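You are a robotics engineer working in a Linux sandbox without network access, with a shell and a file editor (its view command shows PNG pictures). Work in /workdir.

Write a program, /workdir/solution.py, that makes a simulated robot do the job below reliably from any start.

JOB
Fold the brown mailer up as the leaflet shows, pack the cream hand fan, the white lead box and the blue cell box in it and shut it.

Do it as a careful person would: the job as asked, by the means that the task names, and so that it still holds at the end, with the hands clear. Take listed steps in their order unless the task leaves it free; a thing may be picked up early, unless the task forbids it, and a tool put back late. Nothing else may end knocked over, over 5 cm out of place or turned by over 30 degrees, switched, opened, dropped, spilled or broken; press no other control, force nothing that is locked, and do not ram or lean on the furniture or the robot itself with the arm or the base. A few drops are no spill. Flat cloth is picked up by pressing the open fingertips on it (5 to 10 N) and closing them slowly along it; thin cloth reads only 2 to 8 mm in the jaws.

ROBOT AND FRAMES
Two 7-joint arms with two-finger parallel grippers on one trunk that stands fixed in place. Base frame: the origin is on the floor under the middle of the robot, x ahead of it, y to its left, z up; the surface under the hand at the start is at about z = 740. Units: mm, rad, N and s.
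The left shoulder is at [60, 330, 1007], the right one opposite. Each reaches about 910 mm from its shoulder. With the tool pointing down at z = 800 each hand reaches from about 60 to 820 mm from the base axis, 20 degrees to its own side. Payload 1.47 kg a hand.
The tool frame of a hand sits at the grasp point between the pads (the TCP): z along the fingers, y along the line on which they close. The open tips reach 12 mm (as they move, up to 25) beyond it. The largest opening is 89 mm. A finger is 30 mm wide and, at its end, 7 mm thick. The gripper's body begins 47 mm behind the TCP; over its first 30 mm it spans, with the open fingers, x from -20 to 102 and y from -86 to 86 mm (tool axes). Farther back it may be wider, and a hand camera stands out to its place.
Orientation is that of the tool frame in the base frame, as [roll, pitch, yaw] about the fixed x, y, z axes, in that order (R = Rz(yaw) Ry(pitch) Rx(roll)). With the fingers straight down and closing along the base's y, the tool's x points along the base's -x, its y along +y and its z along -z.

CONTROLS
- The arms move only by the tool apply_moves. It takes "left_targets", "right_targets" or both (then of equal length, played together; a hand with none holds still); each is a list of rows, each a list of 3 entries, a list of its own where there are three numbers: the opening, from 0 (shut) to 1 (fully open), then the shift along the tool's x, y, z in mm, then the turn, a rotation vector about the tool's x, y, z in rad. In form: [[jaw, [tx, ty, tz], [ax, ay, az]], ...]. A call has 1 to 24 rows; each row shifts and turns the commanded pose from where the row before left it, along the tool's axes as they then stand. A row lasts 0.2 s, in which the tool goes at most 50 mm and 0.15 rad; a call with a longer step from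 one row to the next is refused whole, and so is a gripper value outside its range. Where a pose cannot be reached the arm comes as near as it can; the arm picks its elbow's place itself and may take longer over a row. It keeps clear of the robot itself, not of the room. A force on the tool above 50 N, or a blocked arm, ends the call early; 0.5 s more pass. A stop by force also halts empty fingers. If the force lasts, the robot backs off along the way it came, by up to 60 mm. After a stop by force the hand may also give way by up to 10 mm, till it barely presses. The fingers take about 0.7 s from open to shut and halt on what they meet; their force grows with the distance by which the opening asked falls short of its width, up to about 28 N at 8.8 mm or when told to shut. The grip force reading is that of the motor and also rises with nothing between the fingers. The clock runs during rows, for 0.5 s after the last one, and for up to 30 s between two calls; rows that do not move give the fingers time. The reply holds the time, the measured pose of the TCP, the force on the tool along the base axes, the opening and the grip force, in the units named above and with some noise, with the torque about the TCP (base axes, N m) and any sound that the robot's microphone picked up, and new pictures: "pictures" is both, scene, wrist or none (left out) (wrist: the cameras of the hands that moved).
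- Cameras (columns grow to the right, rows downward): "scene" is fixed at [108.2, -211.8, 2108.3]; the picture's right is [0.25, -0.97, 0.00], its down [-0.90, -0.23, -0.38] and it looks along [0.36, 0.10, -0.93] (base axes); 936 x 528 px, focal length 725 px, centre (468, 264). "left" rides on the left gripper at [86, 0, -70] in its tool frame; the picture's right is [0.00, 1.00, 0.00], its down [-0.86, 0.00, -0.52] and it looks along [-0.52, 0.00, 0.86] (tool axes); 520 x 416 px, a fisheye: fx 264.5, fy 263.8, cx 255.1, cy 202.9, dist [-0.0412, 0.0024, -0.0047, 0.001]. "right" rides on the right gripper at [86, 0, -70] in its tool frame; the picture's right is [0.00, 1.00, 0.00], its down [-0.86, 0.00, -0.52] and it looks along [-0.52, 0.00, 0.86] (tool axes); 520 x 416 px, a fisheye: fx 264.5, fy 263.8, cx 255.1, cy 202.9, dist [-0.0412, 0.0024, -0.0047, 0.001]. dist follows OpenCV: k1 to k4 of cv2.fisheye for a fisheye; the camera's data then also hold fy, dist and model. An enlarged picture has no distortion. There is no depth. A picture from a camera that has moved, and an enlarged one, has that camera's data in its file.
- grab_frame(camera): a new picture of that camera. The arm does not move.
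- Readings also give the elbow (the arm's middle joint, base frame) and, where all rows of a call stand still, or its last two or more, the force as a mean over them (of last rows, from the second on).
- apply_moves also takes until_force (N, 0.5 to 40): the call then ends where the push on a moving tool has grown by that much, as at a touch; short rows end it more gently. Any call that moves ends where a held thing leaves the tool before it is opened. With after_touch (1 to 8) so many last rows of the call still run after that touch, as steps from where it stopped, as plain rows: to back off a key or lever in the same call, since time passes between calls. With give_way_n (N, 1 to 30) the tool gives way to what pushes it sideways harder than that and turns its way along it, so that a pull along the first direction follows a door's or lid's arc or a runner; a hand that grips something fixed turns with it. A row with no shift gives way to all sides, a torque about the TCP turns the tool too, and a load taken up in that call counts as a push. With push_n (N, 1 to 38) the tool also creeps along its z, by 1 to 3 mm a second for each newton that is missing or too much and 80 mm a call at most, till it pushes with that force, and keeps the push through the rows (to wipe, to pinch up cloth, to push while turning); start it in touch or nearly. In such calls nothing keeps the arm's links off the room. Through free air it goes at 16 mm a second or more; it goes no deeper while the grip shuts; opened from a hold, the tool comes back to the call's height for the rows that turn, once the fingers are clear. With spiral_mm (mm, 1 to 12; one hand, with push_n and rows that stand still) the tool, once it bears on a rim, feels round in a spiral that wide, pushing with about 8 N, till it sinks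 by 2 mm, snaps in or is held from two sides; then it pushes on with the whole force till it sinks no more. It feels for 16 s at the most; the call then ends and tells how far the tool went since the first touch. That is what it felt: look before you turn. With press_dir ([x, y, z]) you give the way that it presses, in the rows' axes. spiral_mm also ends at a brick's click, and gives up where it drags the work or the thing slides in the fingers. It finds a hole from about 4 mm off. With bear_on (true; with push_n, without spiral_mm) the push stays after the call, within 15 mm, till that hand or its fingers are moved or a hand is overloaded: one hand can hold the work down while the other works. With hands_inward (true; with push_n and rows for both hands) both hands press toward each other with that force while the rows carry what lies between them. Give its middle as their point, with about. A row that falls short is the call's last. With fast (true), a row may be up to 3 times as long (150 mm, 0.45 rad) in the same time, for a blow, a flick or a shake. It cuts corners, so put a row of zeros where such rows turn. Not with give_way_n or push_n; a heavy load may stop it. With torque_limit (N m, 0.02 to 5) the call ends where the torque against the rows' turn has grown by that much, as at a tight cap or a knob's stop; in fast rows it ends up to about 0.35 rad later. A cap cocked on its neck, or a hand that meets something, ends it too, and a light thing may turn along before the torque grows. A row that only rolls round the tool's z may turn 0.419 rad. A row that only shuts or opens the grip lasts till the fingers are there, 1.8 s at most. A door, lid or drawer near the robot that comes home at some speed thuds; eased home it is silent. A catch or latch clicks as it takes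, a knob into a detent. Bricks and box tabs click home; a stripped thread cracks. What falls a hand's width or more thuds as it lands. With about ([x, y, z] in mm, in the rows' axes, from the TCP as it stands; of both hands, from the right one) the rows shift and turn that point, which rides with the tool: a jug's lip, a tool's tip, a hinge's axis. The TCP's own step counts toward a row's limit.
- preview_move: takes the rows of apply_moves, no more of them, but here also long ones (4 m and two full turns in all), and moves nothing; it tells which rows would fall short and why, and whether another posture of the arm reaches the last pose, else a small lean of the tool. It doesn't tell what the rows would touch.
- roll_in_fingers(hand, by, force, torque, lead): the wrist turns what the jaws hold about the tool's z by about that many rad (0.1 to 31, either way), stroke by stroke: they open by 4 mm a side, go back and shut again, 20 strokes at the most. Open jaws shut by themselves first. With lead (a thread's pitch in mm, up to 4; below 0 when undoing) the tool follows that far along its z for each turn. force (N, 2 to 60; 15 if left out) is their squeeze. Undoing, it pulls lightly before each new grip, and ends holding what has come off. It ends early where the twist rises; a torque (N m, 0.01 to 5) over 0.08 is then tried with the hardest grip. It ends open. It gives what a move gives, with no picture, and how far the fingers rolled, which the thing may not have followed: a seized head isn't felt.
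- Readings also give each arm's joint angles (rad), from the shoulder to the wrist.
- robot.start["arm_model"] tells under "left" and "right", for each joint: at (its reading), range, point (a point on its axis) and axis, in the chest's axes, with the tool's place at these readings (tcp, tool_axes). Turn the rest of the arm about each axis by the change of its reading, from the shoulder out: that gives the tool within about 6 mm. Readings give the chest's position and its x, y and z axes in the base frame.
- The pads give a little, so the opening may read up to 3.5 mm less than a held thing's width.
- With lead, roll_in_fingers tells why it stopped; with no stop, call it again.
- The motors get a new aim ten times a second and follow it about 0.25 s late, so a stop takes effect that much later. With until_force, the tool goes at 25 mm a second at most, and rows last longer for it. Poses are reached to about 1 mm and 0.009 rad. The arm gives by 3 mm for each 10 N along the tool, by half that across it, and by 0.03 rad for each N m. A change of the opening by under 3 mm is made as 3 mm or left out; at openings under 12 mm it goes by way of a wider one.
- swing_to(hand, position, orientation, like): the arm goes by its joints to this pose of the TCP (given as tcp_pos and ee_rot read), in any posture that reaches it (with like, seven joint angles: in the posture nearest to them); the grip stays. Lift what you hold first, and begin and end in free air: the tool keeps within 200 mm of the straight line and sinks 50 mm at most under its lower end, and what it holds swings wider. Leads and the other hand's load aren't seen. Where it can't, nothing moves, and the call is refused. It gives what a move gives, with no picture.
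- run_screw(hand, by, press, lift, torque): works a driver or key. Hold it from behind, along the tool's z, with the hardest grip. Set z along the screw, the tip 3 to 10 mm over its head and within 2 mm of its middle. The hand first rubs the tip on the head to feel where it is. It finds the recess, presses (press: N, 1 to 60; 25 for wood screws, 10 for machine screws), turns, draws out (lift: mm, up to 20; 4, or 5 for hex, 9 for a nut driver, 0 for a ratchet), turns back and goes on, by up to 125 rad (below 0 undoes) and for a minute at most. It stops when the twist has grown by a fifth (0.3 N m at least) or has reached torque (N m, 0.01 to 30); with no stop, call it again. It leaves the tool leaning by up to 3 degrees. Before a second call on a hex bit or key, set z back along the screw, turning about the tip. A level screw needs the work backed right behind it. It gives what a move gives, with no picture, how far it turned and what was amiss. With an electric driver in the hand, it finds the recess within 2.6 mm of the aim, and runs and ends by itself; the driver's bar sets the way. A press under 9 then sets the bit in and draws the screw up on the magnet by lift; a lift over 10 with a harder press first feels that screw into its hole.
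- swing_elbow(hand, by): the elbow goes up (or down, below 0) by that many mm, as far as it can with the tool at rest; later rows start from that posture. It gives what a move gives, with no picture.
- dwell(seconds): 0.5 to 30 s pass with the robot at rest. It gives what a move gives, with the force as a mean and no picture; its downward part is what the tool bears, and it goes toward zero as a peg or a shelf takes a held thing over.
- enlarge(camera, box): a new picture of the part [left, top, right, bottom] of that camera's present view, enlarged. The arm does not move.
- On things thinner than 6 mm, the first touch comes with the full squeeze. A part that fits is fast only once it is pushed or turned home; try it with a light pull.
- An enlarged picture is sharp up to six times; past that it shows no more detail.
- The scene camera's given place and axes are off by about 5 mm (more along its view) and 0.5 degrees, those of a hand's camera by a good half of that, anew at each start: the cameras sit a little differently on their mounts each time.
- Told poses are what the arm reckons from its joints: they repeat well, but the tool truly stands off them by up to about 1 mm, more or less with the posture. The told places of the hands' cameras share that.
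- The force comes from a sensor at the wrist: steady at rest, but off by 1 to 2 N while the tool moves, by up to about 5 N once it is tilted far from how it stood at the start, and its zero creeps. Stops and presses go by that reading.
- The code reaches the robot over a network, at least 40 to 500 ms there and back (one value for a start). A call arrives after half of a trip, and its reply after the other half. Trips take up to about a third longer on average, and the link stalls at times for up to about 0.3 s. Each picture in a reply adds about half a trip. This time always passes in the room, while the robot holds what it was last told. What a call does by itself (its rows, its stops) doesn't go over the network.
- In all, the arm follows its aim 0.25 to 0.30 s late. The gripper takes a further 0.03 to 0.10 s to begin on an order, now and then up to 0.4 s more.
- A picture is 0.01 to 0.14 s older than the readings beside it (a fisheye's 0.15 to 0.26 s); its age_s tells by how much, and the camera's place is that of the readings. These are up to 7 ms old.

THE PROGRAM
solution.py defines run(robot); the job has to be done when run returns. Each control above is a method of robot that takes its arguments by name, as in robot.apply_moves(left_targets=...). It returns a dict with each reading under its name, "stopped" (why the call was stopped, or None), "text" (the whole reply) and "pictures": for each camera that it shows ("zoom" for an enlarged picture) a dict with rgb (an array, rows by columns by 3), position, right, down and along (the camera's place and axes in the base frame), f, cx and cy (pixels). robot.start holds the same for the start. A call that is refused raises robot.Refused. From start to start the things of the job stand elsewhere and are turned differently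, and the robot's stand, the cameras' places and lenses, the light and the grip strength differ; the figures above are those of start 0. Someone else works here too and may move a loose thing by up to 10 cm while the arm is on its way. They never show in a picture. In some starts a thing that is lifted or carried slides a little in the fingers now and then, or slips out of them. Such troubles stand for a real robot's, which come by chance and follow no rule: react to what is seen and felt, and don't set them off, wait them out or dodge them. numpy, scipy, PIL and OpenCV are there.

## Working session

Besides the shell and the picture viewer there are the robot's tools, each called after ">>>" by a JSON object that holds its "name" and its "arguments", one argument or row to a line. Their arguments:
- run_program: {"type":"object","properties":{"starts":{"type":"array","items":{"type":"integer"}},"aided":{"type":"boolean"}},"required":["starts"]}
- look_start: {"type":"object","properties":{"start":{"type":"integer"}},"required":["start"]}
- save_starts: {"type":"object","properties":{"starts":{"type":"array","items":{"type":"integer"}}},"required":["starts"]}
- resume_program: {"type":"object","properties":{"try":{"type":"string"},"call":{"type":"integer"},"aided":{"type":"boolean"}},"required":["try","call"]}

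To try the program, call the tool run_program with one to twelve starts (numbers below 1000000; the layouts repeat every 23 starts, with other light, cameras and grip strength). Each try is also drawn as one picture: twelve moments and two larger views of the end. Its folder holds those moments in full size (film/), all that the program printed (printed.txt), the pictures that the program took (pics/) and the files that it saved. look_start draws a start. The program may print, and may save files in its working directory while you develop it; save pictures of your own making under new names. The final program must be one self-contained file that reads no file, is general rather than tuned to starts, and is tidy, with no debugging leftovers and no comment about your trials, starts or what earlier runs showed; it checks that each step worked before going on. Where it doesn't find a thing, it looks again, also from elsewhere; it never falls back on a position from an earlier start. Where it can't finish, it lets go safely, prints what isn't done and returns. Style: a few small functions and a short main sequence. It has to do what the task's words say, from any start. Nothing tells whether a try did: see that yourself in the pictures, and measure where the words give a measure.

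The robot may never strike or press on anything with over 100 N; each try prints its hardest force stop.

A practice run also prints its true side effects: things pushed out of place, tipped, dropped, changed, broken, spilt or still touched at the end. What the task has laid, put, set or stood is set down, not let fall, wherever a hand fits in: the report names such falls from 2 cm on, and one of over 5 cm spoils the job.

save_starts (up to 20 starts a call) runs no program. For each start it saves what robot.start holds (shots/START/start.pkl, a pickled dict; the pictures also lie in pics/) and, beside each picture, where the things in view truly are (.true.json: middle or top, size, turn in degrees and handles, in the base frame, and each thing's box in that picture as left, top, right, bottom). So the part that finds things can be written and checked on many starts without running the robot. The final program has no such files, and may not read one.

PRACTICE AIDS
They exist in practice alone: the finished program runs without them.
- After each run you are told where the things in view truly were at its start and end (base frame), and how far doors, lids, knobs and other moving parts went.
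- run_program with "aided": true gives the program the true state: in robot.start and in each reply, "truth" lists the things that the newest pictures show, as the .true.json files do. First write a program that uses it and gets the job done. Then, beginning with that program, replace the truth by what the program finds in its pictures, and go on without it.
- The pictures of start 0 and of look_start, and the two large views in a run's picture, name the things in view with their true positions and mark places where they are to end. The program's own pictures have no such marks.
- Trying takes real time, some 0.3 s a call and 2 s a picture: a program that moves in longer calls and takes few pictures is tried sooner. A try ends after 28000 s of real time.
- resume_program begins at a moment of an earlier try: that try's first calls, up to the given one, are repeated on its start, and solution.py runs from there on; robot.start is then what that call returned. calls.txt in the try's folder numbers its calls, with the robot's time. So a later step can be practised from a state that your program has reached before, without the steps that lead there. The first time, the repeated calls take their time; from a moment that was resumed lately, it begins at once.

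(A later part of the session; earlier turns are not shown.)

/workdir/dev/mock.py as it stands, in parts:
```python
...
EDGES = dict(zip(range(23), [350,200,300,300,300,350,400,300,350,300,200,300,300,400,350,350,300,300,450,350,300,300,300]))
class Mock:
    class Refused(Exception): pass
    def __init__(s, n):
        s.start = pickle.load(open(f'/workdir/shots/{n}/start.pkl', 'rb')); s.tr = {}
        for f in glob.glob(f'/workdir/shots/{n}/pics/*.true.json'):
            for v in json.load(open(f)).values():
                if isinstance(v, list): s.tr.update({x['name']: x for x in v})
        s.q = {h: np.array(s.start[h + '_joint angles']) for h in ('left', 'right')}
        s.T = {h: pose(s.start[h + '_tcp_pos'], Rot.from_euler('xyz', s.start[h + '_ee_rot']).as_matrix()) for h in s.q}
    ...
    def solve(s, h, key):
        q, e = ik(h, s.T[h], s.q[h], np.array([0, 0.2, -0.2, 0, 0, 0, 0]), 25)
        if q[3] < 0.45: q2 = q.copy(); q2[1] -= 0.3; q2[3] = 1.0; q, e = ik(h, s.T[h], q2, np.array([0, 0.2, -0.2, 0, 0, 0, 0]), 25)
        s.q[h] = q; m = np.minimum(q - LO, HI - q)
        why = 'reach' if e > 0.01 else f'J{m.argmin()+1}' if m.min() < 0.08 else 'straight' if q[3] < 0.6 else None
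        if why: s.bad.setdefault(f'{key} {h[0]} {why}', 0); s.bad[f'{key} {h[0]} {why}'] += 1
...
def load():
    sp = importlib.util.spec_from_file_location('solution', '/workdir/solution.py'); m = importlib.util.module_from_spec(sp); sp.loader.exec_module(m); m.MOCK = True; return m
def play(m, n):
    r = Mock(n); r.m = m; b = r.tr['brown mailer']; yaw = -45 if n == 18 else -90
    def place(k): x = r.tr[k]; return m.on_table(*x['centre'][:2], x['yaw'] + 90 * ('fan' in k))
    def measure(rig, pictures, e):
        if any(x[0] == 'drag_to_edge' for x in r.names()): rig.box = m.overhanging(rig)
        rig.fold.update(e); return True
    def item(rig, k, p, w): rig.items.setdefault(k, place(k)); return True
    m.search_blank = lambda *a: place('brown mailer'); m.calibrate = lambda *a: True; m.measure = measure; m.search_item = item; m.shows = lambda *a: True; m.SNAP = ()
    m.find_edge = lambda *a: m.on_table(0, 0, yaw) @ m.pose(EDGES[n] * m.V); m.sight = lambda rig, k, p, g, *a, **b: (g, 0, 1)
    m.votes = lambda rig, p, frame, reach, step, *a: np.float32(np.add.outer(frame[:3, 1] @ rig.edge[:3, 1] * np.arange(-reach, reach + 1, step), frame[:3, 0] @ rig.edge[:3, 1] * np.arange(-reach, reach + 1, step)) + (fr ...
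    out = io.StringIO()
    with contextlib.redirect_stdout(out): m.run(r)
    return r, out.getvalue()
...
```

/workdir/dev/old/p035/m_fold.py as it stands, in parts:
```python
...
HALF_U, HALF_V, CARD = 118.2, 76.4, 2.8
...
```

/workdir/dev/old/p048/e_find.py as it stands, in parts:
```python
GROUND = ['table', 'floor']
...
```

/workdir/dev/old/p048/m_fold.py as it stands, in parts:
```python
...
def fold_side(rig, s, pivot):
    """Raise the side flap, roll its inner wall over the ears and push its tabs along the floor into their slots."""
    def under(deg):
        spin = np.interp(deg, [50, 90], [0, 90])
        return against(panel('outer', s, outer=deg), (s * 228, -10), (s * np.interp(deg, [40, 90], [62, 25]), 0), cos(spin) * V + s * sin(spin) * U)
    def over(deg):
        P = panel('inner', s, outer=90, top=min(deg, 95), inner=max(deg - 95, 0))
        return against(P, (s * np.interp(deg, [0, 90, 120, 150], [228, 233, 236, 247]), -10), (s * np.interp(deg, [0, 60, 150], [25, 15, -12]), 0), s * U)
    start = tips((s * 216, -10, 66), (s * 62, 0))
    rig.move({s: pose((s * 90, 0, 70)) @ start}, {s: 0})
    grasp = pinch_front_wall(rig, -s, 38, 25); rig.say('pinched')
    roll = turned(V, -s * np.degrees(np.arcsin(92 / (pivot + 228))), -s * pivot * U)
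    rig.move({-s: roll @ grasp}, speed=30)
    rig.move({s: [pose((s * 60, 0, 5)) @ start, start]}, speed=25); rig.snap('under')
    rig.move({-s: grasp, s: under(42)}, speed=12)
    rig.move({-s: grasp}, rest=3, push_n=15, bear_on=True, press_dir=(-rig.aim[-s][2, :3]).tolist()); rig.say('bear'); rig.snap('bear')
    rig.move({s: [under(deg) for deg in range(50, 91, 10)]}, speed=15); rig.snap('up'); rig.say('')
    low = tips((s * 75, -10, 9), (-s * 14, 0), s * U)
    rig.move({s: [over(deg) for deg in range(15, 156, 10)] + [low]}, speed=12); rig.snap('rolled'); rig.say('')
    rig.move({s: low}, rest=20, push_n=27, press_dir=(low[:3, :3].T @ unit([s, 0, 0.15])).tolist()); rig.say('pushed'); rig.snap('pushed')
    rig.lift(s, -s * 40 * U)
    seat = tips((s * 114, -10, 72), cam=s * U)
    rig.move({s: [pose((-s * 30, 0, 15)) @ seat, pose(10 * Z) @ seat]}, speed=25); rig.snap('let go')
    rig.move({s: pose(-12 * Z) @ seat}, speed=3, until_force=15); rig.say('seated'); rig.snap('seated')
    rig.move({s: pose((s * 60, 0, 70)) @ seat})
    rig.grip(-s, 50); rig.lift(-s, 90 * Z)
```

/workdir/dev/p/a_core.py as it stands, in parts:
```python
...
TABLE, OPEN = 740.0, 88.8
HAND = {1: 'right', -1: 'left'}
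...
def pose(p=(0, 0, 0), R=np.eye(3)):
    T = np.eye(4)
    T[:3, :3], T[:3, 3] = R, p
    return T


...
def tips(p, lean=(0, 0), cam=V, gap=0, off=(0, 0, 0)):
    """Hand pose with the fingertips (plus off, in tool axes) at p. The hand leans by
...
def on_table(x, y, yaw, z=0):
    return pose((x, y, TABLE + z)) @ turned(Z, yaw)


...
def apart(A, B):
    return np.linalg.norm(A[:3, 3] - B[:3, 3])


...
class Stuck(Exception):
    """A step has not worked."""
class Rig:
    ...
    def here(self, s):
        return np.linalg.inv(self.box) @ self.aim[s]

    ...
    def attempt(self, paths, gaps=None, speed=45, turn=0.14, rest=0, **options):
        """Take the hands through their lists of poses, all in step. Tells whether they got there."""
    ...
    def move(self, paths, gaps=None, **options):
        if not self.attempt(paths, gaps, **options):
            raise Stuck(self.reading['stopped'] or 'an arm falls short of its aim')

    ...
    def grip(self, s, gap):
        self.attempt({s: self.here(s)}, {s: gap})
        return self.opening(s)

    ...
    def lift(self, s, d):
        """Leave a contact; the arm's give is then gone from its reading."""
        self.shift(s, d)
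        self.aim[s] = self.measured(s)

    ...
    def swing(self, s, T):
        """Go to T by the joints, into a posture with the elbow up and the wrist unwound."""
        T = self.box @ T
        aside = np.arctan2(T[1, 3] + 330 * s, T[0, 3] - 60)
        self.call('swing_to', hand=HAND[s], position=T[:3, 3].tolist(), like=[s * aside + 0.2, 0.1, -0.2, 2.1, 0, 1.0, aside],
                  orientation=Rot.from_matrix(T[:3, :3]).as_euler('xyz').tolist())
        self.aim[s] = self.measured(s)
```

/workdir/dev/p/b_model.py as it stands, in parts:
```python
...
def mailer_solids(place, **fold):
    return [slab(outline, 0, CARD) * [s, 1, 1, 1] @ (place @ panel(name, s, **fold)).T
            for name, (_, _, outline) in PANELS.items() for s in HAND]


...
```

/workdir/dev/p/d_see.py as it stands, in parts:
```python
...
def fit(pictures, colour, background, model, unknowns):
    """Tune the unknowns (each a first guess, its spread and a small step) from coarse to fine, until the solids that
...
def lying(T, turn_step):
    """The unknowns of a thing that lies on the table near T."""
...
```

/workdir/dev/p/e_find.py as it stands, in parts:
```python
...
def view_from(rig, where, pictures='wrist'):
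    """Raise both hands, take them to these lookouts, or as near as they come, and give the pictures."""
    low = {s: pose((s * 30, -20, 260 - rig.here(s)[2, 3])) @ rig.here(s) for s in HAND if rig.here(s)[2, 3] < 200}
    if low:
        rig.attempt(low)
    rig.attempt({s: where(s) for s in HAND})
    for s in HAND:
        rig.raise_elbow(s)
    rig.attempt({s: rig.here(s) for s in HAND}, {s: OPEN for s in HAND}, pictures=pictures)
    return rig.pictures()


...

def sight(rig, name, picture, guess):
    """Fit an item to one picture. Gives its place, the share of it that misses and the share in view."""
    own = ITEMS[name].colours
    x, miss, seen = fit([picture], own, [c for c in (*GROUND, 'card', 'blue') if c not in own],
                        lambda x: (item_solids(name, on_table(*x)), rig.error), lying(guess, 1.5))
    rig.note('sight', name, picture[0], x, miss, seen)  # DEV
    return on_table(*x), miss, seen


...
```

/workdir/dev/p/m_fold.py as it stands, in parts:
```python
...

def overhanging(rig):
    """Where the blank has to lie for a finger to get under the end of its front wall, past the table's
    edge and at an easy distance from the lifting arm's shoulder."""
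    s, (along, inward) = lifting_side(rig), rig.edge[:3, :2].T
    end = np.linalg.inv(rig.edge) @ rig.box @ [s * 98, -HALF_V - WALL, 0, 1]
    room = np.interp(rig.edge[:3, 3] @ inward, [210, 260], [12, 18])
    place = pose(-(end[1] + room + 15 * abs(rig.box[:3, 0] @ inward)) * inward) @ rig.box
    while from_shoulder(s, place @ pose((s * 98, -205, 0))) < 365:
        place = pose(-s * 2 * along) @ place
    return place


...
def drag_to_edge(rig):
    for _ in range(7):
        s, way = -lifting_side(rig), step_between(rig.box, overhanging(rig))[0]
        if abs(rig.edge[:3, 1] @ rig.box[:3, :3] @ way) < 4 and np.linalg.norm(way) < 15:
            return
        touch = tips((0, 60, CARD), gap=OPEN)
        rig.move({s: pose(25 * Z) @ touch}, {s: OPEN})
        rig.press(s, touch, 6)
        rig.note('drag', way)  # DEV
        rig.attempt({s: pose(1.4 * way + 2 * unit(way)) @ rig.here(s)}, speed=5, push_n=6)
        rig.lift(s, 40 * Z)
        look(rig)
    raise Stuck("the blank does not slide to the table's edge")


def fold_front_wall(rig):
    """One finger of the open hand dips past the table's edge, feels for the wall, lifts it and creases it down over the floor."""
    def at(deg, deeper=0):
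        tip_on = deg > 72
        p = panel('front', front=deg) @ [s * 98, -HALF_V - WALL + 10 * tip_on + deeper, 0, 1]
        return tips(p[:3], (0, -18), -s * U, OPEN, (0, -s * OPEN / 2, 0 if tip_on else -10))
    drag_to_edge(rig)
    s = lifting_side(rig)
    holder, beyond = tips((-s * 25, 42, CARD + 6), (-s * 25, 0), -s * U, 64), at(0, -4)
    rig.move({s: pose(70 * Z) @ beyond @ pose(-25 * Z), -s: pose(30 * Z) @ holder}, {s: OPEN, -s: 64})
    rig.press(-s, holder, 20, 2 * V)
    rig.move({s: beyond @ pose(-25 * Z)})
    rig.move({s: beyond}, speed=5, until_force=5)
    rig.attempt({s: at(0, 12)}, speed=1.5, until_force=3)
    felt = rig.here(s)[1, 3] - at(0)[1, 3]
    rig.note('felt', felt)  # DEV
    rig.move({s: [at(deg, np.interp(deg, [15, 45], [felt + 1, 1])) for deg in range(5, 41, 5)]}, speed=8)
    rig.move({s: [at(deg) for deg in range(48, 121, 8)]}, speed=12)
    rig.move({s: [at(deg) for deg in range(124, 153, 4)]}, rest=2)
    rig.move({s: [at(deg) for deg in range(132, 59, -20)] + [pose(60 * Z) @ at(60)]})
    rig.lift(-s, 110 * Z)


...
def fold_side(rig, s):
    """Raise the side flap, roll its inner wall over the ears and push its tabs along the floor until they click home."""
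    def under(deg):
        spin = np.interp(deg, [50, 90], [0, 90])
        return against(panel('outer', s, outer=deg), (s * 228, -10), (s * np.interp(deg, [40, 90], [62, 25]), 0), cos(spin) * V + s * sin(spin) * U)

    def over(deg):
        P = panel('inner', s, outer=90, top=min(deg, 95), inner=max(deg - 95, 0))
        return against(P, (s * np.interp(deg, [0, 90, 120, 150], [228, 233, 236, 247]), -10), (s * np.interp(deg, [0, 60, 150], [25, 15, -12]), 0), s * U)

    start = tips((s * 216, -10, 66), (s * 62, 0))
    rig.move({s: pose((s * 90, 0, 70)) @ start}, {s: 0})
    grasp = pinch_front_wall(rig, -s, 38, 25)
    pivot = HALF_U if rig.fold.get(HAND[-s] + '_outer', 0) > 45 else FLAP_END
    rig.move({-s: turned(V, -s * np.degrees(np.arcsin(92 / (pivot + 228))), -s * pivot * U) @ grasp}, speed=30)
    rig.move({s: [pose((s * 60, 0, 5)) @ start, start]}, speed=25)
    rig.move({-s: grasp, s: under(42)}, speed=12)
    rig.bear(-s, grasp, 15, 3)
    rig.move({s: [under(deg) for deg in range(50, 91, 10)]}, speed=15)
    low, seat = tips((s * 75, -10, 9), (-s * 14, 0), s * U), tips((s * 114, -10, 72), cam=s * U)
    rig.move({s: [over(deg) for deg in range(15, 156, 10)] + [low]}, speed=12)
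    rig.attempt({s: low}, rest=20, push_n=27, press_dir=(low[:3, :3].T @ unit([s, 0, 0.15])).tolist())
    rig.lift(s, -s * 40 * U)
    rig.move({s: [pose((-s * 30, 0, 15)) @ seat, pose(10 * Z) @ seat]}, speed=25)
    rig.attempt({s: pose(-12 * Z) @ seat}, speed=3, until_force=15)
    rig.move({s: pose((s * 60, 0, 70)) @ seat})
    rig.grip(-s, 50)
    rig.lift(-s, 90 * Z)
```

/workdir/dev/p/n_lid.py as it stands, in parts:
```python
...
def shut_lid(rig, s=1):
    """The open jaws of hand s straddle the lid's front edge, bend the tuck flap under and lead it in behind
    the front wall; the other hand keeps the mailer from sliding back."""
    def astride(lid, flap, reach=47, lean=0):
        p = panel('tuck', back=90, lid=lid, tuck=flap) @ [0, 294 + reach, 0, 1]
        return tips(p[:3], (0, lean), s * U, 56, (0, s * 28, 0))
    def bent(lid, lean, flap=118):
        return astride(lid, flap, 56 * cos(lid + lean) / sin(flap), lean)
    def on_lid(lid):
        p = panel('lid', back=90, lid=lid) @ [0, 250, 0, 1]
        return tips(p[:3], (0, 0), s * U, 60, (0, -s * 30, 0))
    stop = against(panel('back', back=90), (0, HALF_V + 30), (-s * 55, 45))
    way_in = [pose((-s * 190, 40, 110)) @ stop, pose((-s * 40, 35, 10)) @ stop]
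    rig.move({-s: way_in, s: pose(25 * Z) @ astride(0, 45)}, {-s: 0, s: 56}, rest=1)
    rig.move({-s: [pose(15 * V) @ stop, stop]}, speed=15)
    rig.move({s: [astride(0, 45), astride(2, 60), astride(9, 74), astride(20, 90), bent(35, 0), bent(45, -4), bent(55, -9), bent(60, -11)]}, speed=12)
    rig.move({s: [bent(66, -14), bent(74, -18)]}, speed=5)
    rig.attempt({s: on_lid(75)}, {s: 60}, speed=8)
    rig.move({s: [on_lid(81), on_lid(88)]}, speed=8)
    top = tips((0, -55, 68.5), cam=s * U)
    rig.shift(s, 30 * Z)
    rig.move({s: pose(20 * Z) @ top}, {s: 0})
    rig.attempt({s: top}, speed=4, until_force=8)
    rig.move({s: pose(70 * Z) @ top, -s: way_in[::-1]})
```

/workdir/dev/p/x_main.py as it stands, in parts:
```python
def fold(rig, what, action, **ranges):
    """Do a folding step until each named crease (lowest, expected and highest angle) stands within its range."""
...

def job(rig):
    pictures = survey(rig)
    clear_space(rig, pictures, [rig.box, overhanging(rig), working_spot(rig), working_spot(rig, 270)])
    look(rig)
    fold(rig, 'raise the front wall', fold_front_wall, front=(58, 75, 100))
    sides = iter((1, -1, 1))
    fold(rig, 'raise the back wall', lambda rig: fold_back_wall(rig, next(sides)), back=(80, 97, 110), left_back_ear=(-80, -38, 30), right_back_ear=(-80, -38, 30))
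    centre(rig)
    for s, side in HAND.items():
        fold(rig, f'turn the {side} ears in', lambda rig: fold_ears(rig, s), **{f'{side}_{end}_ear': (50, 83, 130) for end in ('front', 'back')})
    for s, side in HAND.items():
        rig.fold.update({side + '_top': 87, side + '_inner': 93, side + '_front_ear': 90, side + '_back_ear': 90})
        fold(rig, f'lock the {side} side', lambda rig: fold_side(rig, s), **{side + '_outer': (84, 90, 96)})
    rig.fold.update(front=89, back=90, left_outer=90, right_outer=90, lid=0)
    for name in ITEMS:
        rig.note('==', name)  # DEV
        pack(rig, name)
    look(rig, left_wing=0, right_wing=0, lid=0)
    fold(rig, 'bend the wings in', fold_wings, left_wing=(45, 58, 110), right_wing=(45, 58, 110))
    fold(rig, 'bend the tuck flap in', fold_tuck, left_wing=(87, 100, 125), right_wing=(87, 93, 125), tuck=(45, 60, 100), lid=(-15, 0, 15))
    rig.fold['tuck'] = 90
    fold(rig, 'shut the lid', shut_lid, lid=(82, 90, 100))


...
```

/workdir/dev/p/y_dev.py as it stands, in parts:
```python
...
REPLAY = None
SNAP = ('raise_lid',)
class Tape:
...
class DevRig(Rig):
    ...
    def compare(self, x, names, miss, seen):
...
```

```bash
cd /workdir/runs; for d in 053_* 054_* 056_*; do echo "## $d"; grep -E "click|== lock" $d/log.txt | cut -c1-150; grep -E "LOOK" $d/log.txt | tail -1 | sed 's/.*true//' | cut -c1-200; done; ls 056_start7; python3 - <<'E'
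import pickle, zlib
L=pickle.load(open('/workdir/runs/056_start7/tape.pkl','rb'))
for n,b in L[::-1]:
    r=pickle.loads(zlib.decompress(b))
    if r.get('truth'):
        for x in r['truth']: print(x)
        break
E
```

```text
## 053_start1
 d=[  1.3 -20.5   0.2] t0 rlw=7
## 053_start15
== lock the right side
120 t284 fold_side:752 r[113 -10  72] F[ 0 -1  1] g0 !! stopped in row 8 (right hand): the force on the tool changed by as much as was asked; the comm
== lock the left side
140 t326 fold_side:752 l[-113  -10   71] F[-2  0  1] g0 !! stopped in row 8 (left hand): the force on the tool changed by as much as was asked; the co
 d=[ 0.5 -0.1 -0.1] t0 lfe=90 liw=94 llw=103 low=90 lwt=86 rbe=90 rfe=90 riw=94 rlw=93 row=90 rwt=86
## 053_start6
 d=[ 0.8 -0.6  0.3] t0 
## 053_start8
== lock the right side
129 t301 fold_side:752 r[113 -10  71] F[1 0 2] g0 !! stopped in row 8 (right hand): the force on the tool changed by as much as was asked; the command
== lock the left side
149 t344 fold_side:752 l[-113  -10   71] F[-1  0  1] g0 !! stopped in row 8 (left hand): the force on the tool changed by as much as was asked; the co
 d=[ 0.9 -1.   0.5] t0 lfe=90 liw=92 llw=103 low=90 lwt=87 rbe=90 rfe=90 riw=94 rlw=93 row=90 rwt=86
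## 054_start1
== lock the right side
171 t345 fold_side:789 r[114  -9  71] F[1 0 2] g0 !! stopped in row 8 (right hand): the force on the tool changed by asked.; the commanded pose !! cli
== lock the left side
193 t390 fold_side:789 l[-114  -10   71] F[0 0 1] g0 !! stopped in row 8 (left hand): the force on the tool changed by asked.; the commanded pose  !! 
 d=[ 0.5 -0.2  0.5] t0 lbe=90 lfe=90 liw=93 llw=99 low=90 lwt=86 rfe=90 riw=93 rlw=95 row=90 rwt=86
## 054_start2
== lock the right side
138 t302 fold_side:789 r[113 -10  71] F[0 0 2] g0 !! stopped in row 8 (right hand): the force on the tool changed by asked.; the commanded pose !! cli
== lock the left side
160 t346 fold_side:789 l[-114  -10   71] F[0 0 2] g0 !! stopped in row 8 (left hand): the force on the tool changed by asked.; the commanded pose  !! 
 d=[-0.8 -0.5 -0.6] t0 lbe=90 lfe=90 liw=93 llw=101 low=90 lwt=87 rbe=90 rfe=90 riw=94 rlw=94 row=90 rwt=85
## 054_start3
== lock the right side
156 t366 fold_side:789 r[113 -10  71] F[2 0 2] g0 !! stopped in row 8 (right hand): the force on the tool changed by asked.; the commanded pose !! cli
== lock the left side
178 t417 fold_side:789 l[-113   -9   71] F[-1  0  2] g0 !! stopped in row 8 (left hand): the force on the tool changed by asked.; the commanded pose  
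 d=[-0.2  0.9  0.7] t0 lfe=90 liw=92 low=90 lwt=87 rfe=90 riw=93 rlw=9 row=90 rwt=86
## 054_start4
== lock the right side
159 t323 fold_side:789 r[114 -10  72] F[1 0 2] g0 !! stopped in row 8 (right hand): the force on the tool changed by asked.; the commanded pose !! cli
== lock the left side
181 t369 fold_side:789 l[-114  -10   71] F[-1  0  2] g0 !! stopped in row 8 (left hand): the force on the tool changed by asked.; the commanded pose  
 d=[0.8 1.9 0.8] t0 lfe=90 liw=92 low=90 lwt=88 rfe=90 riw=93 rlw=10 row=90 rwt=86
## 054_start6
 d=[ 0.5 -0.5 -0.5] t0 
## 054_start7
 d=[ 1.4 -1.1 -0.8] t0 fw=70
## 056_start10
 d=[-0.2  0.8 -0.4] t0 
## 056_start13
== lock the right side
150 t338 fold_side:827 r[113 -10  71] F[ 0 -1  1] g0 !! stopped in row 8 (right hand): the force on the tool changed by asked.; the commanded pose !! 
== lock the left side
172 t384 fold_side:827 l[-114  -10   71] F[-1  0  1] g0 !! stopped in row 8 (left hand): the force on the tool changed by asked.; the commanded pose  
 d=[-1.3  0.8  0.5] t0 liw=94 llw=104 low=90 lwt=86 rbe=90 riw=93 rlw=93 row=90 rwt=86 tf=56
## 056_start4
== lock the right side
171 t355 fold_side:827 r[113 -10  71] F[ 1 -1  2] g0 !! stopped in row 8 (right hand): the force on the tool changed by asked.; the commanded pose !! 
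== lock the left side
193 t401 fold_side:827 l[-113  -10   71] F[ 0 -2  3] g0 !! stopped in row 8 (left hand): the force on the tool changed by asked.; the commanded pose  
 d=[-2.3 -1.1 -0.7] t0 lbe=90 lfe=90 liw=93 llw=99 low=90 lwt=87 rfe=90 riw=93 rlw=93 row=90 rwt=86
## 056_start6
 d=[ 0.3 -1.1  0.4] t0 
## 056_start7
== lock the right side
211 t422 fold_side:827 r[113  -9  71] F[ 1 -1  3] g0 !! stopped in row 8 (right hand): the force on the tool changed by asked.; the commanded pose !! 
== lock the left side
233 t465 fold_side:827 l[-113  -10   71] F[ 0 -1  2] g0 !! stopped in row 8 (left hand): the force on the tool changed by asked.; the commanded pose  
 d=[-0.5 -1.  -0.1] t0 lbe=90 lfe=90 liw=93 llw=101 low=90 lwt=86 rbe=90 rfe=90 riw=94 rlw=92 row=90 rwt=85
## 056_start9
== lock the right side
== lock the left side
181 t425 fold_side:824 l[-125  -13   20] F[18 -3 -2] g0 !! click, click
 d=[ 0.6  0.  -1. ] t0 lfe=90 liw=100 llw=99 low=90 lwt=79 rbe=90 rfe=90 riw=99 rlw=101 row=90 rwt=81
calls.txt
film
film.png
log.txt
pics
printed.txt
solution.py
tape.pkl
{'name': 'brown mailer', 'centre': [452.0, 7.0, 741.0], 'size': [236.0, 153.0, 3.0], 'yaw': -88.0, 'tilt': 0, 'foot_top_z': [740.0, 743.0]}
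{'name': 'cream hand fan', 'centre': [453.0, 18.0, 764.0], 'size': [92.0, 189.0, 42.0], 'yaw': 36.0, 'tilt': 0, 'foot_top_z': [743.0, 785.0], 'handles': [[474.0, -12.0, 762.0]]}
{'name': 'brown mailer inside', 'top': [456.0, 7.0, 743.0], 'size': [192.0, 126.0], 'yaw': -88.0}
{'name': 'blue cell box', 'centre': [447.0, -50.0, 754.0], 'size': [74.0, 22.0, 22.0], 'yaw': -71.0, 'tilt': 0, 'foot_top_z': [743.0, 765.0]}
{'name': 'brown mailer right wall top', 'centre': [455.0, -108.0, 810.0], 'moves': 'turns', 'axis': [-1.0, -0.03, 0.0], 'pivot': [455.0, -112.0, 809.0], 'now': 85.4, 'shut_open': [90.0, 0.0]}
{'name': 'brown mailer left wall top', 'centre': [448.0, 122.0, 810.0], 'moves': 'turns', 'axis': [1.0, 0.03, 0.0], 'pivot': [448.0, 126.0, 809.0], 'now': 86.2, 'shut_open': [90.0, 0.0]}
{'name': 'brown mailer right front ear', 'centre': [413.0, -109.0, 775.0], 'handles': [[443.0, -109.0, 771.0]], 'moves': 'turns', 'axis': [-0.01, 0.0, 1.0], 'pivot': [378.0, -110.0, 776.0], 'now': 89.6, 'shut_open': [90.0, 0.0]}
{'name': 'brown mailer right lid wing', 'centre': [454.0, -99.0, 782.0], 'handles': [[437.0, -99.0, 756.0]], 'moves': 'turns', 'axis': [1.0, 0.03, 0.02], 'pivot': [457.0, -100.0, 808.0], 'now': 92.2, 'shut_open': [90.0, 0.0]}
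{'name': 'brown mailer right outer wall', 'centre': [455.0, -112.0, 776.0], 'moves': 'turns', 'axis': [-1.0, -0.03, 0.0], 'pivot': [455.0, -111.0, 741.0], 'now': 89.6, 'shut_open': [90.0, 0.0]}
{'name': 'brown mailer left front ear', 'centre': [406.0, 121.0, 775.0], 'handles': [[436.0, 122.0, 771.0]], 'moves': 'turns', 'axis': [0.01, 0.0, -1.0], 'pivot': [371.0, 119.0, 776.0], 'now': 89.6, 'shut_open': [90.0, 0.0]}
{'name': 'brown mailer left outer wall', 'centre': [448.0, 125.0, 776.0], 'moves': 'turns', 'axis': [1.0, 0.03, 0.0], 'pivot': [448.0, 125.0, 741.0], 'now': 89.6, 'shut_open': [90.0, 0.0]}
{'name': 'brown mailer right inner wall', 'centre': [455.0, -104.0, 776.0], 'handles': [[455.0, -104.0, 751.0]], 'moves': 'turns', 'axis': [-1.0, -0.03, 0.0], 'pivot': [455.0, -105.0, 810.0], 'now': 94.0, 'shut_open': [90.0, 0.0]}
{'name': 'brown mailer left lid wing', 'centre': [447.0, 109.0, 782.0], 'handles': [[431.0, 104.0, 757.0]], 'moves': 'turns', 'axis': [-1.0, -0.03, -0.02], 'pivot': [450.0, 114.0, 808.0], 'now': 100.9, 'shut_open': [90.0, 0.0]}
{'name': 'brown mailer left inner wall', 'centre': [448.0, 118.0, 776.0], 'handles': [[448.0, 118.0, 751.0]], 'moves': 'turns', 'axis': [1.0, 0.03, 0.0], 'pivot': [448.0, 119.0, 810.0], 'now': 93.2, 'shut_open': [90.0, 0.0]}
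{'name': 'brown mailer right back ear', 'centre': [496.0, -107.0, 774.0], 'handles': [[467.0, -108.0, 769.0]], 'moves': 'turns', 'axis': [0.02, 0.0, -1.0], 'pivot': [531.0, -106.0, 776.0], 'now': 89.7, 'shut_open': [90.0, 0.0]}
{'name': 'brown mailer left back ear', 'centre': [489.0, 123.0, 774.0], 'handles': [[460.0, 123.0, 769.0]], 'moves': 'turns', 'axis': [-0.02, 0.0, 1.0], 'pivot': [524.0, 124.0, 776.0], 'now': 89.7, 'shut_open': [90.0, 0.0]}
```

```bash
cd /workdir/runs; grep -h -E "click" 05[346]_*/log.txt | sed 's/!! stopped.*pose//' | cut -c1-150; grep -h -A1 -B1 "fold_side:824" 056_start4/log.txt 056_start13/log.txt | cut -c1-120; grep -h "fold_side:78[67]" 054_*/log.txt | grep -v "F\[-\?[0-9] " | cut -c1-100
```

```text
120 t284 fold_side:752 r[113 -10  72] F[ 0 -1  1] g0  now lies on the row's line, as far along as the tool got !! click, click
140 t326 fold_side:752 l[-113  -10   71] F[-2  0  1] g0  now lies on the row's line, as far along as the tool got !! click, click
129 t301 fold_side:752 r[113 -10  71] F[1 0 2] g0  now lies on the row's line, as far along as the tool got !! click, click
149 t344 fold_side:752 l[-113  -10   71] F[-1  0  1] g0  now lies on the row's line, as far along as the tool got !! click, click
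171 t345 fold_side:789 r[114  -9  71] F[1 0 2] g0  !! click, click
193 t390 fold_side:789 l[-114  -10   71] F[0 0 1] g0   !! click, click
138 t302 fold_side:789 r[113 -10  71] F[0 0 2] g0  !! click, click
160 t346 fold_side:789 l[-114  -10   71] F[0 0 2] g0   !! click, click
156 t366 fold_side:789 r[113 -10  71] F[2 0 2] g0  !! click, click
178 t417 fold_side:789 l[-113   -9   71] F[-1  0  2] g0   !! click, click
159 t323 fold_side:789 r[114 -10  72] F[1 0 2] g0  !! click, click
181 t369 fold_side:789 l[-114  -10   71] F[-1  0  2] g0   !! click, click
150 t338 fold_side:827 r[113 -10  71] F[ 0 -1  1] g0  !! click, click
172 t384 fold_side:827 l[-114  -10   71] F[-1  0  1] g0   !! click, click
171 t355 fold_side:827 r[113 -10  71] F[ 1 -1  2] g0  !! click, click
193 t401 fold_side:827 l[-113  -10   71] F[ 0 -2  3] g0   !! click, click
211 t422 fold_side:827 r[113  -9  71] F[ 1 -1  3] g0  !! click, click
233 t465 fold_side:827 l[-113  -10   71] F[ 0 -1  2] g0   !! click, click
181 t425 fold_side:824 l[-125  -13   20] F[18 -3 -2] g0 !! click, click
167 t345 fold_side:823 r[ 75 -10  10] F[0 0 1] g0
168 t350 fold_side:824 r[114 -13  19] F[-26  -4  -2] g0
169 t351 fold_side:825 r[ 95 -10  17] F[2 1 0] g0
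--
189 t391 fold_side:823 l[-75 -11  10] F[1 0 2] g0
190 t396 fold_side:824 l[-114  -14   20] F[25 -5 -2] g0
191 t397 fold_side:825 l[-92 -10  17] F[0 0 0] g0
--
146 t328 fold_side:823 r[ 74 -10  10] F[-2  0  2] g0
147 t333 fold_side:824 r[115 -14  18] F[-26  -5   0] g0
148 t334 fold_side:825 r[95 -9 18] F[0 0 0] g0
--
168 t374 fold_side:823 l[-73 -10  10] F[2 0 2] g0
169 t379 fold_side:824 l[-114  -15   19] F[26 -5 -2] g0
170 t380 fold_side:825 l[-95  -9  17] F[-1  0  0] g0
168 t340 fold_side:786 r[114 -13  19] F[-26  -5  -2] g0
169 t341 fold_side:787 r[ 92 -10  15] F[ 0 -1  0] g0
190 t385 fold_side:786 l[-113  -14   20] F[26 -5 -3] g0
135 t297 fold_side:786 r[115 -13  17] F[-20  -3  -2] g0
157 t341 fold_side:786 l[-119  -13   19] F[23 -4 -3] g0
153 t361 fold_side:786 r[114 -12  18] F[-26  -5  -1] g0
175 t411 fold_side:786 l[-114  -13   20] F[26 -5 -2] g0
156 t318 fold_side:786 r[113 -13  18] F[-26  -5  -2] g0
178 t364 fold_side:786 l[-114  -14   20] F[25 -5 -3] g0
```

```bash
cd /workdir/dev; ./cut 056_start13 "shut the lid" "zzzz" 24 330; ./cut 056_start4 "shut the lid" "zzzz" 24 200; cat lib0.py | head -60
```

```text
== shut the lid
243 t553 shut_lid:885 l[-192  124  143] F[ 1 -1  1] g0 r[  0  71 277] F[-1  0  0] g56 !! left hand out of reach, approached as far as the arm can: row 12 (row 12: the arm is stretched; short by 8.0 mm and 0.035 rad)
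244 t555 let_go:181 r[ -1  71 347] F[-1  0  0] g56
245 t556 let_go:181 l[-193  125  146] F[ 1 -1  1] g0 !! left hand out of reach, approached as far as the arm can: row 1 (row 1: the arm is stretched; short by 15.0 mm and 0.0 rad)
LOOK [510.7   0.  -91.3] moved [ 0.6  4.2 -0.2] miss 0.173 seen 0.68 l=90 | true d=[-0.8 -5.8  0.3] t0 lfe=90 liw=94 llw=104 low=90 lwt=86 rfe=90 riw=93 rlw=93 row=90 rwt=86 tf=56
LOOK [505.9   0.4 -91.2] moved [ 0.3 -0.6 -0.1] miss 0.046 seen 0.77 l=-1 | true d=[-0.6 -0.9  0.2] t0 lfe=90 liw=94 llw=104 low=90 lwt=86 rfe=90 riw=93 rlw=93 row=90 rwt=86 tf=56
LOOK [510.7  -0.1 -91.2] moved [ 0.7  4.2 -0. ] miss 0.173 seen 0.68 l=90 | true d=[-1.  -5.7  0.2] t0 lfe=90 liw=94 llw=104 low=90 lwt=86 rfe=90 riw=93 rlw=93 row=90 rwt=86 tf=56
LOOK [505.9   0.4 -91.2] moved [ 0.3 -0.6 -0.1] miss 0.046 seen 0.77 l=-1 | true d=[-0.6 -0.9  0.2] t0 lfe=90 liw=94 llw=104 low=90 lwt=86 rfe=90 riw=93 rlw=93 row=90 rwt=86 tf=56
LOOK [509.7  -0.8 -91.3] moved [ 1.4  3.2 -0.1] miss 0.150 seen 0.70 l=86 | true d=[-1.7 -4.7  0.3] t0 liw=94 llw=104 low=90 lwt=86 rbe=90 riw=93 rlw=93 row=90 rwt=86 tf=56
LOOK [504.2  -0.3 -91.5] moved [ 1.  -2.3 -0.4] miss 0.049 seen 0.78 l=-2 | true d=[-1.3  0.7  0.5] t0 liw=94 llw=104 low=90 lwt=86 rbe=90 riw=93 rlw=93 row=90 rwt=86 tf=56
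LOOK [509.8  -0.6 -91.2] moved [ 1.2  3.3 -0.1] miss 0.151 seen 0.70 l=86 | true d=[-1.5 -4.8  0.2] t0 liw=94 llw=104 low=90 lwt=86 rbe=90 riw=93 rlw=93 row=90 rwt=86 tf=56
LOOK [504.2  -0.3 -91.5] moved [ 1.  -2.3 -0.4] miss 0.049 seen 0.78 l=-2 | true d=[-1.3  0.8  0.5] t0 liw=94 llw=104 low=90 lwt=86 rbe=90 riw=93 rlw=93 row=90 rwt=86 tf=56
255 t577 let_go:181 r[202  19 381] F[-1  0  0] g89
256 t579 let_go:181 l[-203   19  382] F[0 0 0] g89
== shut the lid
264 t568 shut_lid:885 l[-40 125  41] F[0 0 0] g0 r[ -2  72 278] F[0 0 0] g56
265 t570 shut_lid:886 l[ 0 91 30] F[0 0 0] g0
266 t575 shut_lid:887 r[ -3 -30 110] F[ 0 -2  6] g58
267 t577 shut_lid:888 r[ -3 -37  85] F[ 0 -4  6] g58
268 t578 shut_lid:889 r[ -2 -56  97] F[0 0 1] g60
   moved cream hand fan [-12.2  -4.6  24. ] yaw 125 tilt 4
   moved white lead box [ 56.5 -59.4  13. ] yaw 0.577 tilt 0
   moved blue cell box [ 56.5 -16.3  14. ] yaw 198 tilt 0
269 t580 shut_lid:890 r[ -1 -58  75] F[ 0 -1  3] g60
270 t581 shut_lid:892 r[ -1 -59 104] F[0 0 0] g60
271 t582 shut_lid:893 r[ -1 -55  87] F[1 0 0] g0
272 t584 shut_lid:894 r[ -1 -55  69] F[ 2 -1  4] g0
273 t587 shut_lid:895 l[-190  130  140] F[0 0 0] g0 r[ -1 -54 137] F[0 0 0] g0
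LOOK [457.2   4.7 -87.3] moved [ 1.  -6.8  1.3] miss 0.004 seen 0.98 l=90 | true d=[-2.3 -1.1 -0.7] t0 lbe=90 lfe=90 liw=93 llw=99 low=90 lwt=87 rfe=90 riw=93 rlw=93 row=90 rwt=86
import numpy as np, cv2, pickle, time
from scipy.spatial.transform import Rotation as Rot
np.set_printoptions(precision=1, suppress=True, linewidth=200)

def unit(v):
    v = np.asarray(v, float); return v / np.linalg.norm(v)
def pose(p, R):
    T = np.eye(4); T[:3, :3] = R; T[:3, 3] = p; return T
def axes(z, x):
    z = unit(z); x = np.asarray(x, float); x = unit(x - z * (x @ z))
    return np.column_stack([x, np.cross(z, x), z])
def rot(axis, deg):
    return Rot.from_rotvec(unit(axis) * np.radians(deg)).as_matrix()
def inv(T): return np.linalg.inv(T)
def between(A, B, s):
    rv = Rot.from_matrix(A[:3, :3].T @ B[:3, :3]).as_rotvec()
    return pose(A[:3, 3] + s * (B[:3, 3] - A[:3, 3]), A[:3, :3] @ Rot.from_rotvec(rv * s).as_matrix())
def gap(A, B):
    return np.linalg.norm(A[:3, 3] - B[:3, 3]), Rot.from_matrix(A[:3, :3].T @ B[:3, :3]).magnitude()
H = ('left', 'right')
class Rig:
    def __init__(s, robot):
        s.robot = robot; s.r = robot.start; s.truth = {}
        s.cmd = {h: s.at(h) for h in H}
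        s.jaw = {h: min(1, s.r[h + '_finger_gap'] / 88.8) for h in H}
        s.n = 0
        s.note(s.r, 0)
    def note(s, r, k=1):
        s.n += k
        if 'left_tcp_pos' in r: s.r = r
        for x in r.get('truth', []) or []: s.truth[x['name']] = x
        s.last = r
        for l in r.get('text', '').split('\n'):
            if 'sound' in l.lower() or 'heard' in l.lower(): print('   SOUND', s.n, l)
        return r
    def at(s, h):
        return pose(s.r[h + '_tcp_pos'], Rot.from_euler('xyz', s.r[h + '_ee_rot']).as_matrix())
    def force(s, h): return np.array(s.r[h + '_contact_force'])
    def move(s, left=None, right=None, step=45, turn=0.14, jaw={}, hold=0, quiet=False, **kw):
        paths = {h: (p if isinstance(p, list) else [p]) for h, p in zip(H, (left, right)) if p is not None}
        n = max(len(p) for p in paths.values())
        rows = {h: [] for h in paths}; cur = {h: s.cmd[h] for h in paths}; poses = {h: [] for h in paths}
        for h in jaw: s.jaw[h] = jaw[h]
        for i in range(n):
            goal = {h: p[min(i, len(p) - 1)] for h, p in paths.items()}
            k = max(1, max(int(np.ceil(max(gap(cur[h], goal[h])[0] / step, gap(cur[h], goal[h])[1] / turn) - 1e-6)) for h in paths))
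            for h in paths:
                A = cur[h]
                for j in range(1, k + 1):
                    B = between(A, goal[h], j / k); D = inv(cur[h]) @ B
                    rows[h].append([float(s.jaw[h]), D[:3, 3].tolist(), Rot.from_matrix(D[:3, :3]).as_rotvec().tolist()])
                    cur[h] = B; poses[h].append(B)
        for h in paths:
            for _ in range(hold):
                rows[h].append([float(s.jaw[h]), [0, 0, 0], [0, 0, 0]]); poses[h].append(cur[h])
        N = len(rows[h]); pics = kw.pop('pictures', None)
        for a in range(0, N, 24):
            args = {h + '_targets': rows[h][a:a + 24] for h in paths}
            if pics and a + 24 >= N: args['pictures'] = pics
            r = s.note(s.robot.apply_moves(**args, **kw))
```

```bash
cd /workdir/dev; python3 - <<'E'
import pickle, zlib, numpy as np
L=pickle.load(open('/workdir/runs/056_start13/tape.pkl','rb'))
for i in (242,243,245):
    r=pickle.loads(zlib.decompress(L[i][1])); print(i, r['left_joint angles'], r['left_tcp_pos'], r['left_ee_rot'], r['chest position'] if 'chest position' in r else [k for k in r])
E
python3 mock.py 13 6; sed -n 60,140p lib0.py | grep -n -A28 "def fk"
```

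```text
242 [0.293, -0.644, -0.162, 2.536, 0.19, 0.742, 0.101] [455.0, 249.3, 1060.5] [2.785, -0.436, 0.15] [0.0, -0.1, 1007.2]
243 [-0.051, 1.278, -0.251, 0.468, 1.031, 2.1, -0.283] [646.3, 207.0, 896.2] [2.141, 0.279, -0.431] [0.1, 0.0, 1007.2]
245 [-0.077, 1.344, -0.234, 0.344, 1.044, 2.128, -0.23] [647.5, 208.5, 898.7] [2.143, 0.277, -0.431] [0.0, -0.1, 1007.2]
13 400 451s 255 calls 1 parked {} 
6 400 439s 244 calls 1 parked {} 
43:def fk(h, q):
44-    sg = -1 if h == 'left' else 1
45-    R = np.eye(3); p = np.array([60, -330*sg, 1007.]); P = []; A = []
46-    for i in range(7):
47-        a = np.array([0,1,0.]) if i % 2 else np.array([0,0,sg*1.])
48-        c = R @ PTS[i] + p; P.append(c); A.append(R @ a)
49-        R = R @ rodr(a, q[i]); p = c - R @ PTS[i]
50-    return pose(R @ [-101,0,882.3] + p, R @ np.diag([-1,-1,1.])), np.array(P), np.array(A)
51-def ik(h, T, q, pref=None, it=60):
52-    q = np.array(q, float)
53-    for _ in range(it):
54-        M, P, A = fk(h, q)
55-        e = np.r_[(T[:3,3]-M[:3,3])/300, Rot.from_matrix(T[:3,:3] @ M[:3,:3].T).as_rotvec()]
56-        J = np.vstack([np.cross(A, M[:3,3]-P).T/300, A.T])
57-        Ji = J.T @ np.linalg.inv(J @ J.T + 1e-3*np.eye(6))
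58-        dq = Ji @ e
59-        if pref is not None:
60-            w = np.array([0,0.3,1,0,0.5,0,0]); dq += (np.eye(7) - Ji @ J) @ (0.3*w*(pref-q))
61-        q += dq * min(1, 0.4/max(1e-9, np.abs(dq).max()))
62-        if np.abs(dq).max() < 2e-4: break
63-    return q, np.linalg.norm(e)
64-def posture(h, T, j3=-0.3):
65-    sg = -1 if h == 'left' else 1
66-    d = T[:3,3] - [60, -330*sg, 0]
67-    q = np.array([sg*np.arctan2(d[1], d[0]), 0.2, 0, 2.1, 0, 0.8, 0])
68-    best = None
69-    for j7 in (0, -2, 2):
70-        q[6] = j7
71-        r, e = ik(h, T, q, np.array([0,0.2,j3,0,0,0,0]), 150)
```

```bash
cd /workdir/dev; sed -i "s/'straight' if q\[3\] < 0.6 else None/'straight' if q[3] < STRAIGHT else None/; s/^class Mock:/STRAIGHT = 1.15\nclass Mock:/" mock.py; python3 mock.py 13 6 0 5 8 11 14 15 19 | cut -c1-420
```

```text
13 400 451s 255 calls 1 parked {'fold_back_wall:776 r straight': 1, 'shut_lid:885 l straight': 8, 'shut_lid:886 l straight': 5, 'shut_lid:895 l straight': 7, 'view_from:380 l straight': 3, 'view_from:381 l straight': 1} 
6 400 439s 244 calls 1 parked {'fold_back_wall:776 r straight': 1, 'shut_lid:885 l straight': 8, 'shut_lid:886 l straight': 5, 'shut_lid:895 l straight': 7, 'view_from:380 l straight': 3, 'view_from:381 l straight': 1} 
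0 350 428s 236 calls 0 parked {'view_from:381 r straight': 2, 'view_from:384 r straight': 1} 
5 350 441s 246 calls 0 parked {} 
8 350 441s 246 calls 0 parked {'view_from:381 l straight': 16, 'view_from:384 l straight': 2, 'drag_to_edge:676 l straight': 1, 'drag_to_edge:677 l straight': 10} 
11 300 456s 256 calls 1 parked {} 
14 350 452s 255 calls 1 parked {} 
15 350 443s 246 calls 0 parked {'view_from:381 r straight': 10, 'view_from:384 r straight': 2} 
19 350 452s 255 calls 1 parked {'pick:549 r straight': 3, 'pick:553 r straight': 3, 'pick:554 r straight': 6, 'pick:558 r straight': 1, 'carry:572 r straight': 2} 
```

```bash
cd /workdir/runs; grep -H -B2 "^felt" 05[346]_*/log.txt | sed 's/!! stopped.*/STOP/; s/.log.txt//' | cut -c1-110 | grep -v "^--" | awk '{printf "%s%s", $0, (NR%3? " | ":"\n")}' | sed 's/05[346]_start[0-9]*-[0-9]* t[0-9]* fold_front_wall:[0-9]*//g' | cut -c1-160
```

```text
 l[ -98 -101    5] F[0 0 0] g89 |  l[ -98 -100    5] F[0 0 0] g89 STOP | 056_start13:felt -1.53
 l[ -98 -103    4] F[0 0 0] g89 |  l[ -98 -100    4] F[0 0 0] g89 STOP | 056_start4:felt -1.45
 l[ -98 -102    3] F[0 0 0] g88 |  l[-98 -99   3] F[ 0 -1  0] g88 STOP | 056_start6:felt -1.43
 l[ -98 -102    4] F[0 0 0] g88 |  l[-98 -87   5] F[ 0 -1  0] g88 | 056_start6:felt 12
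 l[ -98 -102    5] F[0 0 0] g88 |  l[-98 -99   5] F[0 0 0] g88 STOP | 056_start6:felt -1.1
 l[ -96 -103    7] F[ 0 -1  0] g89 |  l[ -96 -100    6] F[ 1 -1  0] g89 STOP | 056_start7:felt -2.17
 l[ -98 -102    4] F[0 0 0] g89 |  l[-99 -99   4] F[1 0 0] g89 STOP | 056_start7:felt -1.13
 l[ -99 -103    5] F[0 0 0] g89 |  l[-98 -99   5] F[0 0 0] g89 STOP | 056_start7:felt -1.27
 l[ -97 -100    5] F[0 1 0] g89 |  l[-98 -98   5] F[0 1 0] g89 STOP | 056_start9:felt 0.0697
```

```bash
cd /workdir/dev; mkdir -p old/p056; cp p/*.py old/p056/; python3 - <<'E'
import re
def sub(f, a, b):
    s=open(f).read(); assert s.count(a)==1, (f, a, s.count(a)); open(f,'w').write(s.replace(a,b))
f='p/m_fold.py'
sub(f, '''def overhanging(rig):''', '''def overhang(rig):
    """How far the blank may stand out past the table's edge: less where the robot's stand is close to it."""
    return np.interp(rig.edge[:3, 3] @ rig.edge[:3, 1], [210, 260], [10, 18])


def overhanging(rig):''')
sub(f, '''    room = np.interp(rig.edge[:3, 3] @ inward, [210, 260], [12, 18])
    place = pose(-(end[1] + room + 15''', '''    place = pose(-(end[1] + overhang(rig) + 15''')
sub(f, '''@ way) < 4 and''', '''@ way) < overhang(rig) / 4 and''')
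sub(f, '''tips((-s * 25, 42, CARD + 6), (-s * 25, 0), -s * U, 64), at(0, -4)
    rig.move({s: pose(70 * Z) @ beyond @ pose(-25 * Z), -s: pose(30 * Z) @ holder}, {s: OPEN, -s: 64})''', '''tips((-s * 25, 52, CARD + 6), (-s * 25, 0), -s * U, OPEN), at(0, -4)
    rig.move({s: pose(70 * Z) @ beyond @ pose(-25 * Z), -s: pose(30 * Z) @ holder}, {s: OPEN, -s: OPEN})''')
sub(f, '''    rig.move({s: beyond}, speed=5, until_force=5)
''', '''    rig.attempt({s: beyond}, speed=5, until_force=5)
    if apart(rig.here(s), beyond) > 8:
        raise Stuck('the finger does not get down past the front wall')
''')
sub(f, '''    felt = rig.here(s)[1, 3] - at(0)[1, 3]
''', '''    felt = np.clip(rig.here(s)[1, 3] - at(0)[1, 3], -2, 4)
''')
sub(f, '''np.interp(deg, [15, 45], [felt + 1, 1])) for deg in range(5, 41, 5)]''', '''np.interp(deg, [20, 45], [felt + 4.5, 1])) for deg in (2, *range(5, 41, 5))]''')
sub(f, '''and push its tabs along the floor until they click home."""''', '''and push its tabs along the floor to their slots."""''')
sub(f, '''    low, seat = tips((s * 75, -10, 9), (-s * 14, 0), s * U), tips((s * 114, -10, 72), cam=s * U)
''', '''    low = tips((s * 75, -10, 9), (-s * 14, 0), s * U)
''')
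sub(f, '''    rig.move({s: [pose((-s * 30, 0, 15)) @ seat, pose(10 * Z) @ seat]}, speed=25)
    rig.attempt({s: pose(-12 * Z) @ seat}, speed=3, until_force=15)
    rig.move({s: pose((s * 60, 0, 70)) @ seat})
    rig.grip(-s, 50)
    rig.lift(-s, 90 * Z)''', '''    rig.move({s: [tips((s * 84, -10, 90), cam=s * U), tips((s * 170, -10, 140), cam=s * U)]}, speed=25)
    rig.grip(-s, 50)
    rig.lift(-s, 90 * Z)


def seat_tabs(rig, s):
    """Press on top of the doubled side wall, which sends its tabs down into their slots."""
    seat = tips((s * 114, -10, 72), cam=s * U)
    rig.move({s: [pose((s * 20, 0, 70)) @ seat, pose(10 * Z) @ seat]}, {s: 0})
    rig.attempt({s: pose(-12 * Z) @ seat}, speed=3, until_force=15)
    rig.move({s: pose((s * 60, 0, 70)) @ seat})''')
f='p/n_lid.py'
sub(f, '''(0, HALF_V + 30), (-s * 55, 45))
    way_in = [pose((-s * 190, 40, 110)) @ stop, pose((-s * 40, 35, 10)) @ stop]''', '''(0, HALF_V + 30), (-s * 55, 36))
    way_in = [pose((-s * 185, 20, 100)) @ stop, pose((-s * 120, 28, 50)) @ stop, pose((-s * 40, 25, 10)) @ stop]''')
f='p/x_main.py'
sub(f, '''def job(rig):''', '''def lock_side(rig, s):
    """Fold a side wall and seat it, until both of its tabs have been heard to click home."""
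    side, clicks = HAND[s], rig.clicks
    rig.fold.update({side + '_top': 87, side + '_inner': 93, side + '_front_ear': 90, side + '_back_ear': 90})
    for _ in range(3):
        fold(rig, f'fold the {side} side', lambda rig: fold_side(rig, s), **{side + '_outer': (80, 90, 100)})
        seat_tabs(rig, s)
        if rig.clicks >= clicks + 2:
            return
    raise Stuck(f'the {side} tabs do not click home')


def job(rig):''')
sub(f, '''    for s, side in HAND.items():
        rig.fold.update({side + '_top': 87, side + '_inner': 93, side + '_front_ear': 90, side + '_back_ear': 90})
        fold(rig, f'lock the {side} side', lambda rig: fold_side(rig, s), **{side + '_outer': (84, 90, 96)})
''', '''    for s in HAND:
        lock_side(rig, s)
''')
sub(f, '''    rig.fold['tuck'] = 90
    fold(rig, 'shut the lid', shut_lid, lid=(82, 90, 100))''', '''    fold(rig, 'shut the lid', shut_lid, lid=(83, 90, 100), tuck=(76, 95, 150))''')
f='p/e_find.py'
s=open(f).read()
a=s.index('def measure('); b=s.index('def sight(')
s=s[:a]+'''def measure(rig, pictures, expected, worst=0.04):
    """Fit the mailer's place and the named creases, from their expected and their former angles. Tells whether it fits."""
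    def model(x):
        return mailer_solids(on_table(*x[:3]), **{**rig.fold, **dict(zip(expected, x[3:]))}), rig.error
    place, fits = rig.box, []
    for angles in [expected.values(), [rig.fold.get(name, 0) for name in expected]] * 2:
        x, miss, seen = fit(pictures, ['card'], GROUND, model, lying(place, 0.5) + [(deg, 20, 2) for deg in angles])
        rig.compare(x, expected, miss, seen)  # DEV
        place = on_table(*x[:3])
        fits.append((miss if seen > 0.3 else 1, x.tolist()))
        if min(fits)[0] < 0.04:
            break
    miss, x = min(fits)
    if miss < worst:
        rig.box = on_table(*x[:3])
        rig.fold.update(zip(expected, x[3:]))
    return miss < worst


def look(rig, **expected):
    """Measure the mailer from the lookouts: the named creases, and those that can still swing."""
    loose = ['lid'] if rig.fold.get('left_outer', 0) > 80 else ['lid', 'front', 'back']
    expected = {**{name: rig.fold.get(name, 0) for name in loose}, **expected}
    if not any(measure(rig, view_from(rig, where), expected, worst) for where, worst in ((lookout, 0.04), (outer_lookout, 0.05), (lookout, 0.08))):
        raise Stuck('the mailer does not look as it should')


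'''+s[b:]
open(f,'w').write(s)
sub('p/y_dev.py', "SNAP = ('raise_lid',)", "SNAP = ()")
sub('mock.py', "def measure(rig, pictures, e):", "def measure(rig, pictures, e, w=0):")
E
./mk; python3 mock.py 13 10 1 | cut -c1-420
```

```text
13 400 457s 257 calls 1 parked {'fold_back_wall:785 r straight': 1} 
10 200 481s 269 calls 1 parked {} 
1 200 491s 277 calls 1 parked {'pinch_front_wall:720 l J4': 1} 
```

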